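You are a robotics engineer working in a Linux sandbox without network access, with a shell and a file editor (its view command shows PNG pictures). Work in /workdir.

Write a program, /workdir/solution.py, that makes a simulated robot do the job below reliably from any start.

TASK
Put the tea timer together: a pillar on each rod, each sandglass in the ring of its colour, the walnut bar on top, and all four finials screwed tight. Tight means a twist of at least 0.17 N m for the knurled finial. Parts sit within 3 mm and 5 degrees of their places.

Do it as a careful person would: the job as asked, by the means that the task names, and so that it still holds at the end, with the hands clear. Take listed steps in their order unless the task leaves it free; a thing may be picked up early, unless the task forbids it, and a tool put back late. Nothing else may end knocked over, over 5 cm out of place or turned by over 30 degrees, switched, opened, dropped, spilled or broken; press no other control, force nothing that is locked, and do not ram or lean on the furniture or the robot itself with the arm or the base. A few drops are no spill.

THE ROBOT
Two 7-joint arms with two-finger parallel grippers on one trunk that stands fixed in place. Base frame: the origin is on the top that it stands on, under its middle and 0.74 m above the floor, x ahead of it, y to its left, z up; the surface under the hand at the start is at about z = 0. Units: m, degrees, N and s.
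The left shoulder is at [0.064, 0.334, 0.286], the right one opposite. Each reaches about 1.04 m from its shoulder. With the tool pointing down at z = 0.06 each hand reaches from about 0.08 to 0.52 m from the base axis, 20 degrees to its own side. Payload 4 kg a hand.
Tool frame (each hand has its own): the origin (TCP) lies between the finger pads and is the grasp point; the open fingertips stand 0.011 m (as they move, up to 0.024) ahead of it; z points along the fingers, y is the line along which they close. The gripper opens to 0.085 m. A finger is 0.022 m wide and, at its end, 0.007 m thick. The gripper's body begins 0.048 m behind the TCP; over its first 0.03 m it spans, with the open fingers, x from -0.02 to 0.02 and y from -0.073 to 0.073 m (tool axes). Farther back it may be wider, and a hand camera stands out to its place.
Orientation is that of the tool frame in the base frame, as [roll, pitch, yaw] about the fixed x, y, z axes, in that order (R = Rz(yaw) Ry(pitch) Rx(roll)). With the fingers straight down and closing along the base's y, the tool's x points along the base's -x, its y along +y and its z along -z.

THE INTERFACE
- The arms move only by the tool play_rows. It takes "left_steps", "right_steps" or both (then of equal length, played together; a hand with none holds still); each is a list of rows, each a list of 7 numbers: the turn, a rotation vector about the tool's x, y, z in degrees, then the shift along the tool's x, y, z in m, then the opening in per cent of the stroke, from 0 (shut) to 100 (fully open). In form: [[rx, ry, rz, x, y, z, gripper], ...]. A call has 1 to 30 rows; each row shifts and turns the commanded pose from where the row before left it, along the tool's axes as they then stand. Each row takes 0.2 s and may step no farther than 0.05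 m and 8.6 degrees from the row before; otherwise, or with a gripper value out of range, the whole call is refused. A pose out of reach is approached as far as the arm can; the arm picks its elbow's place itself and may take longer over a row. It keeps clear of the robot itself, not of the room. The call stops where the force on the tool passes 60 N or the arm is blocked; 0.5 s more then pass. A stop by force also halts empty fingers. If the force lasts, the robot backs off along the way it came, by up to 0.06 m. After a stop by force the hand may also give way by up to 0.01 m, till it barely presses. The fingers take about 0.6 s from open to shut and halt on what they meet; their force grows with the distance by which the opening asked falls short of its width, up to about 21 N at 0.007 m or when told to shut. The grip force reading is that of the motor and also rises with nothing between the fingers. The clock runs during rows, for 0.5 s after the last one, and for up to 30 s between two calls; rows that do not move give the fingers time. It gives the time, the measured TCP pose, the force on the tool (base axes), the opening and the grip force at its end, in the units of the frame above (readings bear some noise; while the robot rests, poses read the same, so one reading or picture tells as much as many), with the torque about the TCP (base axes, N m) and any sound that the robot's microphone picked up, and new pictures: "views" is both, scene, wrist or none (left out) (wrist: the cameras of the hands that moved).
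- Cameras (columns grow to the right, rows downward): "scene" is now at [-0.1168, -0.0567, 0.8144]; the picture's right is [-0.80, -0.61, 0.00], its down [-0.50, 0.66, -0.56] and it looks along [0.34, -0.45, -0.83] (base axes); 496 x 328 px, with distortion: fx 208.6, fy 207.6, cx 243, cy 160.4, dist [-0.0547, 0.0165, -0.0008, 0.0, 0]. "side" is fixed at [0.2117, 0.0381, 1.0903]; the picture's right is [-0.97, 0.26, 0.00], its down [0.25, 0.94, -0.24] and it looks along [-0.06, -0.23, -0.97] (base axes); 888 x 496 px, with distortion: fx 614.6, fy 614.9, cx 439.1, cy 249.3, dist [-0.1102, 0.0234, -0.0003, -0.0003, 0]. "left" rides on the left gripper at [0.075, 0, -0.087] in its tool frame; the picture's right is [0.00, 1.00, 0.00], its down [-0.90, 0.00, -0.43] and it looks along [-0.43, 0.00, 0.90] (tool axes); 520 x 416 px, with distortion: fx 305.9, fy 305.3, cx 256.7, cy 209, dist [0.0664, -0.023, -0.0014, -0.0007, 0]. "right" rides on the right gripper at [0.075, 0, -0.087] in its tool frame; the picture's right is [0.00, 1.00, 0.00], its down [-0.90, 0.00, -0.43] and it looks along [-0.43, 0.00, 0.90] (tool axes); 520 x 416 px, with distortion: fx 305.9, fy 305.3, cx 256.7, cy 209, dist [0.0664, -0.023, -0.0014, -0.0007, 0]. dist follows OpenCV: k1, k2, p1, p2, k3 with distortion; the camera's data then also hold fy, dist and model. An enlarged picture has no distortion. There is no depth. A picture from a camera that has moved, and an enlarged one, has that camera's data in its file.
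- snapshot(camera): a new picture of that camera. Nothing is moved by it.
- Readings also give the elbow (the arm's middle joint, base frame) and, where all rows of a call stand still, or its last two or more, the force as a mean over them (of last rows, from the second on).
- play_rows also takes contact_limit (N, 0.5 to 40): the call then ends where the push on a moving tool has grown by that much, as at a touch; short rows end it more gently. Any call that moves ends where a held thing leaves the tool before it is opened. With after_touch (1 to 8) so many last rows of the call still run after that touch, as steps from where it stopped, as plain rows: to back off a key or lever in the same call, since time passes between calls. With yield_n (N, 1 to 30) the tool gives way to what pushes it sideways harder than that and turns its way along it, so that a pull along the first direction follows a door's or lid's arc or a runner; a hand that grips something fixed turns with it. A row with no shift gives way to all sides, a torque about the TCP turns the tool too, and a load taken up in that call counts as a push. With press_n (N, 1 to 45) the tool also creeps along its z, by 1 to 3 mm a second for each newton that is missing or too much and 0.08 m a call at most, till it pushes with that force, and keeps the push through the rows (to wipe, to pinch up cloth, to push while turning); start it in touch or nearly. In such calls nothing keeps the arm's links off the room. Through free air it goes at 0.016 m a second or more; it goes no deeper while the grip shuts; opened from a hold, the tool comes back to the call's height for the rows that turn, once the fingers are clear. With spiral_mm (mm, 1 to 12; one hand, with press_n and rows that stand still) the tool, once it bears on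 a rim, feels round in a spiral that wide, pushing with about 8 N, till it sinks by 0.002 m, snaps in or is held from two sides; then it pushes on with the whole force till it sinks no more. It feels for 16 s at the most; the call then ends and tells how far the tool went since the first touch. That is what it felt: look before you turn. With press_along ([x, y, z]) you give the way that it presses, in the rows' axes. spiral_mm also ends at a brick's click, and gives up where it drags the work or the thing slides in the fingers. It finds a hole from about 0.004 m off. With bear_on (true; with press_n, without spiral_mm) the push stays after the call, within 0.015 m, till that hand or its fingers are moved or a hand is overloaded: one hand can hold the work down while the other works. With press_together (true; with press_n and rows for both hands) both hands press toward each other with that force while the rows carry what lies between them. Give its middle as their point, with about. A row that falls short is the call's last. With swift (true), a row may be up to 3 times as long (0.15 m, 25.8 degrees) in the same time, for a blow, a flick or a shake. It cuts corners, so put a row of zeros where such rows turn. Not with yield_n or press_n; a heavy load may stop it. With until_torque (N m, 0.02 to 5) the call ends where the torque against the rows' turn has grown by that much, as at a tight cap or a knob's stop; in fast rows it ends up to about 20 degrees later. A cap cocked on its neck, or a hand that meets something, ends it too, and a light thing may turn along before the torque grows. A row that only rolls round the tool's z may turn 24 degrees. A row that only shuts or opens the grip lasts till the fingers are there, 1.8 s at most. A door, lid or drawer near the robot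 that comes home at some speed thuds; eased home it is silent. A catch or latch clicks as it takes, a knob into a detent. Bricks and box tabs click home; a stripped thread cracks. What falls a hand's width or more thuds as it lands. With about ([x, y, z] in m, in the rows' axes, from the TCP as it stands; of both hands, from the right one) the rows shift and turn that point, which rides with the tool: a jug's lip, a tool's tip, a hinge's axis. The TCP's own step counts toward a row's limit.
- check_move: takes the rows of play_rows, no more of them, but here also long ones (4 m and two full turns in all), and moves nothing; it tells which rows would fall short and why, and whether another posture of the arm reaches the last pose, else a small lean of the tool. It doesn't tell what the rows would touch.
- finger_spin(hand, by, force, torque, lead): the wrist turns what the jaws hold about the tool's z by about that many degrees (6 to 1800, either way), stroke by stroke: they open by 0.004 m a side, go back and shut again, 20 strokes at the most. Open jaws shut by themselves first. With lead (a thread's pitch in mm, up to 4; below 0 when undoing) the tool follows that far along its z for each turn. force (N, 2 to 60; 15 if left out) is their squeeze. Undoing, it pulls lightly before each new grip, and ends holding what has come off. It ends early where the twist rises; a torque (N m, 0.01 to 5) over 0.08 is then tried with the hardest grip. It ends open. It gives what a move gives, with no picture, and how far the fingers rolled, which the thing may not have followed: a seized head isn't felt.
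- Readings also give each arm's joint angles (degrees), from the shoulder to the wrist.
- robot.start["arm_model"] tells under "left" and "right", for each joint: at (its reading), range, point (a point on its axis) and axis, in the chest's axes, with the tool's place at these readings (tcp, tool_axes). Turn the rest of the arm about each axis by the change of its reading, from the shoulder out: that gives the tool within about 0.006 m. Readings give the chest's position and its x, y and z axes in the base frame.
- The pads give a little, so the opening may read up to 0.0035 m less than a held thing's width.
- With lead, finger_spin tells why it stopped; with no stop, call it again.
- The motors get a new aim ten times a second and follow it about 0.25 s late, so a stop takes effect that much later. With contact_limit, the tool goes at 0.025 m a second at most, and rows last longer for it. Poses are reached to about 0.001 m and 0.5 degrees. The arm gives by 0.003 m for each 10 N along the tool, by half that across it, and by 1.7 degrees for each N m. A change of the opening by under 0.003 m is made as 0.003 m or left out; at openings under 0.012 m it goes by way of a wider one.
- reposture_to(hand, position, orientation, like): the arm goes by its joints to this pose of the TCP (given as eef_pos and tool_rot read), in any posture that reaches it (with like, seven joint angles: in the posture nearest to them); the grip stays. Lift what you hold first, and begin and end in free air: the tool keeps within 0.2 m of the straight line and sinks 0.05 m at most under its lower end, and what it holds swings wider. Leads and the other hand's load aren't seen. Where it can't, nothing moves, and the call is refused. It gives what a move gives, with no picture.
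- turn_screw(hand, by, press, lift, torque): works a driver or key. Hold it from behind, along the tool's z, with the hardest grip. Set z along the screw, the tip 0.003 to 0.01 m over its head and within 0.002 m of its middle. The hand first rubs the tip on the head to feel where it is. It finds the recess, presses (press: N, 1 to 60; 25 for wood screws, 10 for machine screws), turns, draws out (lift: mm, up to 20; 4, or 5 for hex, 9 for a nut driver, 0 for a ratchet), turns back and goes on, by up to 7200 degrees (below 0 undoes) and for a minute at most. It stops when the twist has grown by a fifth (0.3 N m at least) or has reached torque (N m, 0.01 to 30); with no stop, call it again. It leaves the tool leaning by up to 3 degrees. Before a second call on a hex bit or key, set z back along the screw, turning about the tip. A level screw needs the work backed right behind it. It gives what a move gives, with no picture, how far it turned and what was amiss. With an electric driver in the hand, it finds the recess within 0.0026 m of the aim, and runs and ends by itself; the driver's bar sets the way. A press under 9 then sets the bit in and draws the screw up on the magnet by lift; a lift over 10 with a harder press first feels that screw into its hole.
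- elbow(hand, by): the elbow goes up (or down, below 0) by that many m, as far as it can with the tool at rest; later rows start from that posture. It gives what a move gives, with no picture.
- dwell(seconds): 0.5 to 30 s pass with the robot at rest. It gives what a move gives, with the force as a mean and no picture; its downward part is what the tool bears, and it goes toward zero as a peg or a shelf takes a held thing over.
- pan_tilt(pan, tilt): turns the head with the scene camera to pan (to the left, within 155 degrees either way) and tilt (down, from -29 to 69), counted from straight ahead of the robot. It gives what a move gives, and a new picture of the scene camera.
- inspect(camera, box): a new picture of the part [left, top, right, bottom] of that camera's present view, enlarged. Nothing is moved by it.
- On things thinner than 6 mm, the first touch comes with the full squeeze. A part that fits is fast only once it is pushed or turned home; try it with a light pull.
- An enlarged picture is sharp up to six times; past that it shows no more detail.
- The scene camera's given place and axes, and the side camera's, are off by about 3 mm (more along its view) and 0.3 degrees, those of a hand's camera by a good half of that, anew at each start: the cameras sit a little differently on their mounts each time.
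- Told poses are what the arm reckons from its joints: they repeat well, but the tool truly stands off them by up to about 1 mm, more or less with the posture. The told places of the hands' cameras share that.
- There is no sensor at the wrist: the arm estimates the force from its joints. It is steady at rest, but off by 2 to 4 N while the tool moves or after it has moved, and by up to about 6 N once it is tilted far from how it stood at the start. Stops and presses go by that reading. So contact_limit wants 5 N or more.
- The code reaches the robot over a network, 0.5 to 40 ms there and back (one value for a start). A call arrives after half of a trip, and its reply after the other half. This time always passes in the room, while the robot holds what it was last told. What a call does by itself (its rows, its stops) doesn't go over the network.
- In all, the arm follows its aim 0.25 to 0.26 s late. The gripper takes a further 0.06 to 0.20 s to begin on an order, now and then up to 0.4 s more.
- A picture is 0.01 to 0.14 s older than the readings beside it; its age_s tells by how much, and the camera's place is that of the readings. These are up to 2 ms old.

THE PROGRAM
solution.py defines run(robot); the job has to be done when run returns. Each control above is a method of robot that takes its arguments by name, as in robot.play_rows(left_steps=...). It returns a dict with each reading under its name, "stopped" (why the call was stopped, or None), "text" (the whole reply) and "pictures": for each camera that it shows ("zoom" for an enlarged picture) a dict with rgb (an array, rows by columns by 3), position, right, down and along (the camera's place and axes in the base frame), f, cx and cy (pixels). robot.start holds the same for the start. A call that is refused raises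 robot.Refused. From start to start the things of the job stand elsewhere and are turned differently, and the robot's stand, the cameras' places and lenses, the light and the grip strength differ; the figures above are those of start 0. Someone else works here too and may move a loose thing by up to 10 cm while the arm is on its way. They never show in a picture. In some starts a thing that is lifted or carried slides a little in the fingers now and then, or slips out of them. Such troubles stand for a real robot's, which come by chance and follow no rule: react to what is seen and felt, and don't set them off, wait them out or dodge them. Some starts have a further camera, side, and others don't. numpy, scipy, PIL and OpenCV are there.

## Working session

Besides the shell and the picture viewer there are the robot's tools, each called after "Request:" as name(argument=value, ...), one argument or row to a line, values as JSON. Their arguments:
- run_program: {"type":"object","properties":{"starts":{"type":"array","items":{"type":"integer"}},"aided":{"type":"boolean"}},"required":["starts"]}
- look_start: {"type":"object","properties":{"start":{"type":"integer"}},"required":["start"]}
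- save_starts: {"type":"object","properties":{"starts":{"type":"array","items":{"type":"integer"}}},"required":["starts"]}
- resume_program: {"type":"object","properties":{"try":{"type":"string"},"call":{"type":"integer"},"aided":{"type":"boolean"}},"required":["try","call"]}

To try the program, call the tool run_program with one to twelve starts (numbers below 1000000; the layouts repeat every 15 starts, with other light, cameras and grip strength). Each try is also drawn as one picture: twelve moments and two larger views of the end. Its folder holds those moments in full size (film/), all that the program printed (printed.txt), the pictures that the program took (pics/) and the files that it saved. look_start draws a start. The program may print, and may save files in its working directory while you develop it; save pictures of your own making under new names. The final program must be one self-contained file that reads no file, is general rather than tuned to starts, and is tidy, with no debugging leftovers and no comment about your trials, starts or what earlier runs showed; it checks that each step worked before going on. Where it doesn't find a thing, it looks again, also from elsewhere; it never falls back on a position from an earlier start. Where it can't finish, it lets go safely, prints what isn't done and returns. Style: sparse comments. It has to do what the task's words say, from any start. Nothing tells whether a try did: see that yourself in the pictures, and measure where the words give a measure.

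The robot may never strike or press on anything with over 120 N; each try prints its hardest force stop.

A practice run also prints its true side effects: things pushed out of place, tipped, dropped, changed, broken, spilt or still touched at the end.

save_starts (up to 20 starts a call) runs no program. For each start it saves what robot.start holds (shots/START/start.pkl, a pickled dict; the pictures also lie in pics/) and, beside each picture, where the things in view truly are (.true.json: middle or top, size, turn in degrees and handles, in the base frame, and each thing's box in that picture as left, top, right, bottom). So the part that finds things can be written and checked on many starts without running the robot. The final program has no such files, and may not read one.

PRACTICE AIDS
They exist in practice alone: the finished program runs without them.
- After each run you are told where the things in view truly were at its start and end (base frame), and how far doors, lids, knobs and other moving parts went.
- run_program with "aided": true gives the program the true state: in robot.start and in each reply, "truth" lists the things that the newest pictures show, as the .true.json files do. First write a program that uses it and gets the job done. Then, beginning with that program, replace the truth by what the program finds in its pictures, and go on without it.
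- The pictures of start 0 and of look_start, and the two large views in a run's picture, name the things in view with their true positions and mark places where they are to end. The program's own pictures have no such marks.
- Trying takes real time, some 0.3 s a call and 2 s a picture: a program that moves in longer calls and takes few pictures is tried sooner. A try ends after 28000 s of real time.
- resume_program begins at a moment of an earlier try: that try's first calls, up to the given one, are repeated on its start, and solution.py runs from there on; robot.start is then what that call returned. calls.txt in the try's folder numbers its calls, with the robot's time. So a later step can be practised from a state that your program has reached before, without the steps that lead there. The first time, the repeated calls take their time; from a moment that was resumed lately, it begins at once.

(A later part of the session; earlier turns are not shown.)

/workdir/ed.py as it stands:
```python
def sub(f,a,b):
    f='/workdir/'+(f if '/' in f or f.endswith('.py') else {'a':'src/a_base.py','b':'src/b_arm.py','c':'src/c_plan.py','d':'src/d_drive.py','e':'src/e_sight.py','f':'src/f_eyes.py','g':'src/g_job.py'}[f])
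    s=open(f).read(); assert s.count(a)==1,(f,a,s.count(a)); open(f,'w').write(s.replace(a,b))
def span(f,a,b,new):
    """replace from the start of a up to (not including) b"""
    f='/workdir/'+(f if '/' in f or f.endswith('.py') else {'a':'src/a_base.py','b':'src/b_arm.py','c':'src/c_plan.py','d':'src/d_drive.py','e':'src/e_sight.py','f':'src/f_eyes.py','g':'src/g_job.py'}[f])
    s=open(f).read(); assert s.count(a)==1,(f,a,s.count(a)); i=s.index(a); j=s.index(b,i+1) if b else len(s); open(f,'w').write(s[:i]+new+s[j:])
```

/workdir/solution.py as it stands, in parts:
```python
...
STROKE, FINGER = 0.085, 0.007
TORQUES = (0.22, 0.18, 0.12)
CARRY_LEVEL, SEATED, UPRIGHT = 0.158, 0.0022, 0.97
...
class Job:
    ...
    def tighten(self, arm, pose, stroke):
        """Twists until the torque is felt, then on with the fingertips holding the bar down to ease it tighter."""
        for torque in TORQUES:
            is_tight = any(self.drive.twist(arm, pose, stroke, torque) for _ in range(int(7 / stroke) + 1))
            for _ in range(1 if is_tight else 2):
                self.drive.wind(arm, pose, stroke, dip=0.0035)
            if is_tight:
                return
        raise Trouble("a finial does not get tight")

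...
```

```bash
cd /workdir && grep -H "^calls" runs/02[3-9]*/printed.txt | grep "0\.[12]" | sed 's/runs.//; s/.printed.txt//' | cut -c1-150; ls *.py *.md *.txt 2>/dev/null | tr '\n' ' '
```

```text
023_start30:calls 690 cpu 53 0.22 0.22 0.22 .0.22 
023_start31:calls 703 cpu 95 0.22 0.22 0.22 0.22 
023_start32:calls 714 cpu 61 0.22 0.22 0.22 .0.22 
023_start33:calls 844 cpu 100 0.22 .0.22 ......0.12 .0.22 
023_start35:calls 713 cpu 80 0.22 0.22 0.22 .0.22 
023_start36:calls 820 cpu 64 0.22 ...0.18 .....0.18 ...0.18 
023_start37:calls 717 cpu 59 0.22 0.22 0.22 .0.22 
023_start38:calls 778 cpu 132 0.22 0.22 0.22 0.22 
023_start39:calls 908 cpu 84 ......0.12 ....0.18 ...0.18 ......0.12 
023_start40:calls 691 cpu 58 0.22 0.22 0.22 .0.22 
023_start41:calls 826 cpu 157 0.22 0.22 ...0.18 0.22 
026_start60:calls 787 cpu 46 ...0.18 0.22 ...0.18 ...0.18 
026_start61:calls 807 cpu 89 0.22 ....0.18 ......0.12 0.22 
026_start62:calls 978 cpu 255 ......0.12 ......0.12 ......0.12 
026_start63:calls 724 cpu 52 0.22 0.22 0.22 .0.22 
026_start68:calls 717 cpu 61 0.22 0.22 0.22 0.22 
026_start69:calls 1109 cpu 249 .0.22 .0.22 ..0.22 0.22 
NOTES.md aided.py an_probe.py dbg.py devlib.py dump.py dv.py ed.py ev.py exp.py exp2.py fake.py fs.py ins.py kin0.py lg.py lib.py ls_shots.py m.py meas0.py mont.py ov.py solution.py solution_030.py stats0.py stats1.py t1.py t10.py t11.py t12.py t13.py t14.py t15.py t16.py t17.py t18.py t19.py t2.py t20.py t21.py t21b.py t21c.py t22.py t23.py t24.py t25.py t26.py t27.py t28.py t29.py t3.py t30.py t31.py t32.py t33.py t34.py t35.py t36.py t37.py t38.py t39.py t4.py t40.py t41.py t42.py t43.py t44.py t45.py t46.py t47.py t48.py t49.py t5.py t50.py t51.py t52.py t53.py t54.py t55.py t56.py t57.py t58.py t6.py t60.py t61.py t7.py t8.py t9.py tail.py tplan.py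 tri.py x2.py x3.py x4.py x5.py x_settle.py xmodel.py 
```

```bash
cd /workdir; for r in 023_start39 026_start62 023_start31; do echo $r; grep -E "TWIST|PRESSED|finger_spin" runs/$r/log.txt | sed -E 's/^ *//; s/\[[-0-9., ]*\] \[[-0-9., ]*\] F/F/' | cut -c1-330 | head -19; done; grep -n -i -B1 -A25 "def " x5.py | head -60
```

```text
023_start39
340 finger_spin l 583.8 F [0.4, 0.1, -1.0] T 0.07 gap 0.0379 gf 0.1 {'by': 160.0, 'torque': 0.22} ['fingers rolled: 93.0', 'strokes: 3', 'stopped: it turns too hard, or the strokes slip, at about 0.21 N m'] [67.4, 25.1, -11.5, 107.3, 6.7, 48.2, 56.5]
TWIST left 0.22 False 93 [(167.0, 0.136), -90.0] [(78.0, 0.136), -90.0]
345 finger_spin l 597.7 F [0.1, -0.2, 0.4] T -0.04 gap 0.0379 gf 0.0 {'by': 160.0, 'torque': 0.22} ['fingers rolled: 160.0', 'strokes: 2'] [57.6, 26.9, -25.0, 107.1, 14.7, 49.1, 65.9]
TWIST left 0.22 False 160 [(78.0, 0.136), -90.0] [(77.0, 0.136), -90.0]
350 finger_spin l 619.4 F [-0.3, -0.5, 0.0] T -0.04 gap 0.0379 gf 0.1 {'by': 160.0, 'torque': 0.22} ['fingers rolled: 160.0', 'strokes: 2'] [56.7, 27.4, -26.6, 106.6, 15.9, 49.9, 63.3]
TWIST left 0.22 False 160 [(77.0, 0.136), -90.0] [(77.0, 0.136), -90.0]
PRESSED [(50.0, 0.135), -90.0]
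PRESSED [(44.0, 0.135), -90.0]
371 finger_spin l 660.6 F [0.5, 1.7, -0.9] T -0.1 gap 0.0379 gf 0.1 {'by': 160.0, 'torque': 0.18} ['fingers rolled: 160.0', 'strokes: 2'] [53.8, 28.1, -30.7, 106.8, 18.6, 50.0, 61.1]
TWIST left 0.18 False 160 [(44.0, 0.135), -90.0] [(44.0, 0.135), -90.0]
376 finger_spin l 683.2 F [0.0, 0.0, -1.0] T 0.03 gap 0.0379 gf 0.1 {'by': 160.0, 'torque': 0.18} ['fingers rolled: 160.0', 'strokes: 2'] [53.3, 28.3, -31.1, 106.4, 18.0, 50.6, 62.1]
TWIST left 0.18 False 160 [(44.0, 0.135), -90.0] [(44.0, 0.135), -90.0]
381 finger_spin l 704.5 F [0.6, 1.1, -0.4] T 0.0 gap 0.0379 gf 0.0 {'by': 160.0, 'torque': 0.18} ['fingers rolled: 160.0', 'strokes: 2'] [55.7, 27.3, -27.9, 107.1, 16.7, 49.4, 62.6]
TWIST left 0.18 False 160 [(44.0, 0.135), -90.0] [(44.0, 0.135), -90.0]
PRESSED [(39.0, 0.135), -90.0]
PRESSED [(36.0, 0.135), -90.0]
402 finger_spin l 745.2 F [0.2, 0.3, -0.7] T 0.01 gap 0.0379 gf 0.0 {'by': 160.0, 'torque': 0.12} ['fingers rolled: 1.0', 'strokes: 3', 'stopped: the twist at the wrist rose to the torque asked for'] [111.7, 31.4, 52.6, 108.9, -30.6, 55.0, -48.3]
TWIST left 0.12 True 1 [(36.0, 0.135), -90.0] [(36.0, 0.135), -90.0]
PRESSED [(33.0, 0.135), -90.0]
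026_start62
343 finger_spin r 553.8 F [-0.7, 2.2, 2.1] T -0.06 gap 0.0383 gf 0.1 {'by': 160.0, 'torque': 0.22} ['fingers rolled: 160.0', 'strokes: 2'] [-5.8, 8.1, 4.3, 133.0, -0.9, 38.9, -78.4]
TWIST right 0.22 False 160 [(54.0, 0.136), -45.0] [(-83.0, 0.135), -45.0]
348 finger_spin r 567.9 F [-1.9, -0.3, 0.3] T 0.08 gap 0.0383 gf 0.0 {'by': 160.0, 'torque': 0.22} ['fingers rolled: 160.0', 'strokes: 2'] [-25.7, 9.2, -17.9, 132.3, 4.5, 39.1, -84.7]
TWIST right 0.22 False 160 [(-83.0, 0.135), -45.0] [(-85.0, 0.135), -45.0]
353 finger_spin r 582.6 F [-1.6, 0.7, 1.4] T -0.13 gap 0.0383 gf 0.2 {'by': 160.0, 'torque': 0.22} ['fingers rolled: 160.0', 'strokes: 2'] [-23.7, 9.0, -15.4, 132.4, 3.6, 39.0, -83.6]
TWIST right 0.22 False 160 [(-85.0, 0.135), -45.0] [(-85.0, 0.135), -45.0]
PRESSED [(-108.0, 0.135), -45.0]
PRESSED [(-115.0, 0.135), -45.0]
374 finger_spin r 615.7 F [-1.3, 0.6, -0.2] T -0.07 gap 0.038 gf 0.1 {'by': 160.0, 'torque': 0.18} ['fingers rolled: 160.0', 'strokes: 2'] [-24.7, 9.0, -16.8, 132.4, 4.3, 39.0, -84.6]
TWIST right 0.18 False 160 [(-115.0, 0.135), -45.0] [(-115.0, 0.135), -45.0]
379 finger_spin r 630.4 F [-0.4, -1.0, 1.3] T -0.08 gap 0.038 gf 0.0 {'by': 160.0, 'torque': 0.18} ['fingers rolled: 160.0', 'strokes: 2'] [-20.4, 8.7, -11.7, 132.3, 2.8, 39.2, -82.5]
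TWIST right 0.18 False 160 [(-115.0, 0.135), -45.0] [(-115.0, 0.135), -45.0]
384 finger_spin r 645.2 F [-3.1, 1.9, 1.3] T -0.11 gap 0.038 gf 0.0 {'by': 160.0, 'torque': 0.18} ['fingers rolled: 160.0', 'strokes: 2'] [-17.8, 8.6, -9.1, 132.6, 2.3, 38.8, -82.1]
TWIST right 0.18 False 160 [(-115.0, 0.135), -45.0] [(-115.0, 0.135), -45.0]
PRESSED [(-119.0, 0.135), -45.0]
PRESSED [(-121.0, 0.135), -45.0]
405 finger_spin r 680.1 F [-1.6, 0.3, 0.4] T -0.01 gap 0.038 gf 0.0 {'by': 160.0, 'torque': 0.12} ['fingers rolled: 2.0', 'strokes: 2', 'stopped: the twist at the wrist rose to the torque asked for'] [-69.8, 43.4, -92.9, 131.3, 50.3, 62.8, 16.1]
TWIST right 0.12 True 2 [(-121.0, 0.135), -45.0] [(-121.0, 0.135), -45.0]
PRESSED [(-122.0, 0.135), -45.0]
023_start31
362 finger_spin l 608.8 F [-1.1, -1.2, -0.8] T -0.04 gap 0.0381 gf 0.1 {'by': 160.0, 'torque': 0.22} ['fingers rolled: 72.0', 'strokes: 3', 'stopped: the twist at the wrist rose to the torque asked for'] [76.7, 20.2, 3.6, 114.6, -1.8, 45.1, 2.8]
TWIST left 0.22 True 72 [(-4.0, 0.136), -90.0] [(-83.0, 0.135), -90.0]
466 finger_spin l 773.1 F [0.6, -0.4, 2.0] T -0.12 gap 0.0377 gf 0.0 {'by': 160.0, 'torque': 0.22} ['fingers rolled: 72.0', 'strokes: 3', 'stopped: the twist at the wrist rose to the torque asked for'] [82.3, 26.4, 8.4, 104.1, -4.7, 49.8, 16.2]
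TWIST left 0.22 True 72 [(-69.0, 0.136), -90.0] [(-155.0, 0.135), -90.0]
580 finger_spin l 962.0 F [-2.0, 0.3, 1.4] T -0.1 gap 0.0381 gf 0.0 {'by': 160.0, 'torque': 0.22} ['fingers rolled: 72.0', 'strokes: 3', 'stopped: the twist at the wrist rose to the torque asked for'] [45.8, 9.3, -23.2, 132.4, 5.7, 39.2, 9.6]
TWIST left 0.22 True 72 [(5.0, 0.136), -90.0] [(-94.0, 0.135), -90.0]
696 finger_spin l 1152.0 F [-0.1, -0.6, 1.2] T -0.1 gap 0.0381 gf 0.1 {'by': 160.0, 'torque': 0.22} ['fingers rolled: 79.0', 'strokes: 3', 'stopped: the twist at the wrist rose to the torque asked for'] [75.2, 13.8, 5.0, 124.8, -1.5, 41.4, 13.5]
TWIST left 0.22 True 79 [(141.0, 0.136), -90.0] [(63.0, 0.135), -90.0]
2-# ---- DEV: tighten with a weak squeeze on a strong-grip start, then measure with the full grip
3:def weak(d, arm, pose, angle, dip=0.0):
4-    d.roll_back(arm, pose)
5-    if dip: d.follow(arm, [shifted(pose, -dip * UP)])
6-    d.grip(arm, 0.0222); gf = d.reading[arm.name + '_gripper_force']; F = d.reading[arm.name + '_ft_force'][2]
7-    d.roll(arm, angle); T = d.reading[arm.name + '_torque'][2]; d.grip(arm, open_gap('finial'))
8-    if dip: d.follow(arm, [shifted(d.aim[arm], dip * UP)])
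9-    log('XP', 'pressed' if dip else 'weak', f'gf{gf} F{F} T{T}', true_yaw(d, arm)[0][0])
10:def ladder(d, arm, pose, by, torques):
11-    for t in torques:
12-        d.roll_back(arm, pose)
13-        if by < 0: d.roll(arm, np.radians(-by))
14-        r = d.call('finger_spin', hand=arm.name, by=by, torque=t); d.aim[arm], d.opening[arm] = d.tool(arm), 100 * d.gap(arm) / STROKE
15-        d.grip(arm, open_gap('finial'))
16-        log('XP', 'up' if by > 0 else 'undo', t, 'Y' if 'torque' in (r['stopped'] or '') else 'n', round(r['fingers rolled']), true_yaw(d, arm)[0][0])
17:def tighten(s, arm, pose, stroke):
18-    d = s.drive; k = DEV['k'] = DEV.get('k', -1) + 1; log('XP finial', k)
19-    for _ in range(int(7 / stroke) + 2): weak(d, arm, pose, stroke)
20-    for _ in range([0, 2, 5, 0][k]): weak(d, arm, pose, stroke, 0.0035)
21-    ladder(d, arm, pose, 45 if k < 2 else -45, (0.1, 0.13, 0.16, 0.19, 0.22, 0.26, 0.3, 0.34))
22-Job.tighten = tighten
```

```bash
cd /workdir && python3 - <<'E'
from ed import *
sub('a','TORQUES = (0.22, 0.18, 0.12)','TIGHT, TORQUES = 0.17, (0.22, 0.18, 0.12)')
sub('g','''            if is_tight:
                return
''','''            if is_felt:
                if torque < TIGHT:
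                    print(f"A finial is as tight as the fingers can turn it; its twist was felt up to {torque} N m.")
                return
''')
sub('g','is_tight = any(','is_felt = any(')
sub('g','1 if is_tight else 2','1 if is_felt else 2')
E
./b.sh final; cat src/b_arm.py; awk 'length>120' solution.py; grep -n "#" solution.py | cut -c1-140; cp solution.py solution_035.py; cp -r src src_035
```

```text
2216 solution.py


# ---------------------------------------------------------------- bodies and kinematics

def box(pose, size, foot=0.0):
    return inverse(pose @ frame((0, 0, foot + size[2] / 2))), np.array(size) / 2


def cylinder(pose, radius, height, foot=0.0):
    return inverse(pose @ frame((0, 0, foot + height / 2))), np.array([radius, height / 2])


def solids_of(thing):
    pose = thing.pose
    if thing.kind == "base":
        return [box(pose, SLAB)] + [cylinder(pose @ frame((x, 0, 0)), 0.003, ROD_TIP) for x in RODS]
    if thing.kind == "holder":
        return [box(pose, HOLDER)]
    if thing.kind == "rest":
        return [box(pose @ frame((x, 0, 0)), (0.016, 0.08, BAR_REST)) for x in (-0.077, 0.077)] + [
            box(pose, (0.17, 0.016, BAR_REST))]
    if thing.kind == "bar":
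        return [box(pose, BAR)]
    radius, height = WIDTH[thing.kind] / 2, HEIGHT[thing.kind]
    if thing.kind == "glass":
        return [cylinder(pose, radius, CAP, foot) for foot in (0, height - CAP)] + [cylinder(pose, BULB, height)]
    if thing.kind == "finial":
        return [cylinder(pose, radius, DRUM), cylinder(pose, 0.0074, height - 0.002)]
    return [cylinder(pose, radius, height)]


def solid_distance(solid, points):
    into, half = solid
    local = points @ into[:3, :3].T + into[:3, 3]
    if len(half) == 2:
        local = np.stack([np.hypot(local[..., 0], local[..., 1]), local[..., 2]], -1)
    out = np.abs(local) - half
    return np.linalg.norm(np.maximum(out, 0), axis=-1) + np.minimum(out.max(-1), 0)


def balls_along(start, end, radius, count):
    points = np.linspace(start, end, count, axis=-2)
    return np.concatenate([points, np.full(points.shape[:-1] + (1,), radius)], -1)


def moved_balls(pose, balls):
    points = apply(pose, balls[:, :3])
    return np.concatenate([points, np.broadcast_to(balls[:, 3:], points.shape[:-1] + (1,))], -1)


def ball_distance(balls, others):
    """The least gap between each set of balls and one other set."""
    a, b = balls[..., :3], others[:, :3]
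    square = (a * a).sum(-1)[..., None] - 2 * a @ b.T + (b * b).sum(-1)
    return (np.sqrt(np.maximum(square, 0)) - others[:, 3] - balls[..., 3:]).min((-1, -2))


@cache
def hand_balls(gap):
    """The gripper, its camera and the wrist as balls (x, y, z, radius) in the tool frame."""
    tip, balls = fingertips(gap), []
    for side in (-1, 1):
        balls += [(x, side * (gap / 2 + 0.004), tip - z, 0.0045)
                  for x in (-0.007, 0.007) for z in (0.004, 0.012, 0.021)]
        balls += [(0, side * (gap / 2 + 0.012), tip - z, 0.013) for z in (0.034, 0.050)]
        balls += [(0, side * (0.042 + gap * 0.13), -0.066, 0.021), (0, side * 0.02, -0.068, 0.020),
                  (0, side * 0.025, -0.105, 0.038)]
    balls += [(0.078, 0, -0.097, 0.027), (0.05, 0, -0.125, 0.02), (0.045, 0, -0.172, 0.04),
              (0, 0, -0.15, 0.044), (0, 0, -0.205, 0.042), (0, 0, -0.26, 0.042)]
    return np.array(balls)


@cache
def load_balls(kind):
    radius, height = WIDTH[kind] / 2, HEIGHT[kind]
    if kind == "bar":
        return np.concatenate([balls_along((-0.104, y, 0.0065), (0.104, y, 0.0065), 0.008, 13)
                               for y in (-0.015, 0.015)])
    return balls_along((0, 0, radius), (0, 0, height - radius), radius, 1 if kind == "finial" else 6)


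def balls_of(thing):
    return moved_balls(thing.pose, load_balls(thing.kind))


TRUNK_SOLIDS = [cylinder(frame(), 0.052, 0.05), box(frame((-0.022, 0, 0)), (0.184, 0.058, 0.07), 0.035)]
MAST = np.concatenate([balls_along((0, 0, 0.10), (-0.15, 0, 0.73), 0.024, 24),
                       [(-0.16, 0, 0.82, 0.11)]])


class Arm:
    """Kinematics with the elbow upright over the line from the shoulder to the wrist."""

    def __init__(self, name, start):
        self.name = name
        model = start["arm_model"][name]
        points, axes = np.array(model["point"]), unit(np.array(model["axis"]))
        zero, stretched, directions = frame(), [], []
        for point, axis, angle in zip(points, axes, np.radians(model["at"])):
            stretched.append(apply(zero, point))
            directions.append(zero[:3, :3] @ axis)
            rot = Rotation.from_rotvec(-angle * axis).as_matrix()
            zero = zero @ frame(point - rot @ point, rot)
        heights = [stretched[i][2] for i in (1, 3, 5)] + [apply(zero, model["tcp"])[2]]
        self.upper, self.fore, self.hand = np.diff(heights)
        self.shoulder = np.array(start["chest position"]) + [*stretched[0][:2], heights[0]]
        self.signs = np.sign([d[1 if i % 2 else 2] for i, d in enumerate(directions)])
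        self.limits = np.sort(np.radians(model["range"]) * self.signs[:, None], axis=1)
        self.column = balls_along(self.shoulder * [1, 1, 0], self.shoulder, 0.051, 13)
        self.raised = balls_along(self.shoulder, self.shoulder + self.upper * UP, 0.054, 8)

    def joints(self, reading):
        return np.radians(reading[self.name + "_joint angles"]) * self.signs

    def solve(self, poses):
        """Joint angles for tool poses, and how far they stay from their limits."""
        wrist = poses[..., :3, 3] - self.hand * poses[..., :3, 2] - self.shoulder
        out = np.hypot(wrist[..., 0], wrist[..., 1])
        bend = (out ** 2 + wrist[..., 2] ** 2 - self.upper ** 2 - self.fore ** 2) / (2 * self.upper * self.fore)
        q = np.zeros(poses.shape[:-2] + (7,))
        q[..., 0] = np.arctan2(wrist[..., 1], wrist[..., 0])
        q[..., 3] = np.arccos(np.clip(bend, -1, 1))
        q[..., 1] = np.arctan2(out, wrist[..., 2]) - np.arctan2(
            self.fore * np.sin(q[..., 3]), self.upper + self.fore * np.cos(q[..., 3]))
        rest = turn(1, -q[..., 1] - q[..., 3]) @ turn(2, -q[..., 0]) @ poses[..., :3, :3] @ turn(2, np.pi)
        q[..., 4] = wrap(np.arctan2(rest[..., 1, 2], rest[..., 0, 2]), np.pi)
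        rest = turn(2, -q[..., 4]) @ rest
        q[..., 5] = np.arctan2(rest[..., 0, 2], rest[..., 2, 2])
        q[..., 6] = np.arctan2(rest[..., 1, 0], rest[..., 1, 1])
        return q, self.slack(q)

    def slack(self, q):
        room = np.minimum(q - self.limits[:, 0], self.limits[:, 1] - q)
        room[..., 6] -= np.radians(15)
        return np.minimum(room.min(-1), (q[..., 3] - np.radians(16)) / 2)

    def forward(self, q):
        """The elbow's and wrist's places and the tool's pose."""
        rot = turn(2, q[..., 0]) @ turn(1, q[..., 1])
        elbow = self.shoulder + self.upper * rot[..., 2]
        rot = rot @ turn(2, q[..., 2]) @ turn(1, q[..., 3])
        wrist = elbow + self.fore * rot[..., 2]
        rot = rot @ turn(2, q[..., 4]) @ turn(1, q[..., 5]) @ turn(2, q[..., 6] + np.pi)
        return elbow, wrist, frame(wrist + self.hand * rot[..., 2], rot)

    def body(self, q, hand):
        """Balls of the upper arm, the forearm and the hand."""
        elbow, wrist, tool = self.forward(q)
        shoulder = np.broadcast_to(self.shoulder, elbow.shape)
        return (balls_along(shoulder, elbow, 0.054, 10), balls_along(elbow, wrist, 0.05, 8),
                moved_balls(tool, hand))
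16:# The parts' measures in m. A part's frame lies in the middle of its foot, with z along its axis.
148:# ---------------------------------------------------------------- bodies and kinematics
299:# ---------------------------------------------------------------- planning
669:# ---------------------------------------------------------------- driving the robot
901:# ---------------------------------------------------------------- pictures
903:# The least and greatest hue in degrees, and the saturations at which a colour begins and is full.
1019:# ---------------------------------------------------------------- fitting edges
1185:# ---------------------------------------------------------------- finding things
1325:# ---------------------------------------------------------------- keeping track of things
1732:            # A sure find may lie past the table's known outline, or where another kind of part was.
1777:# ---------------------------------------------------------------- the job
```

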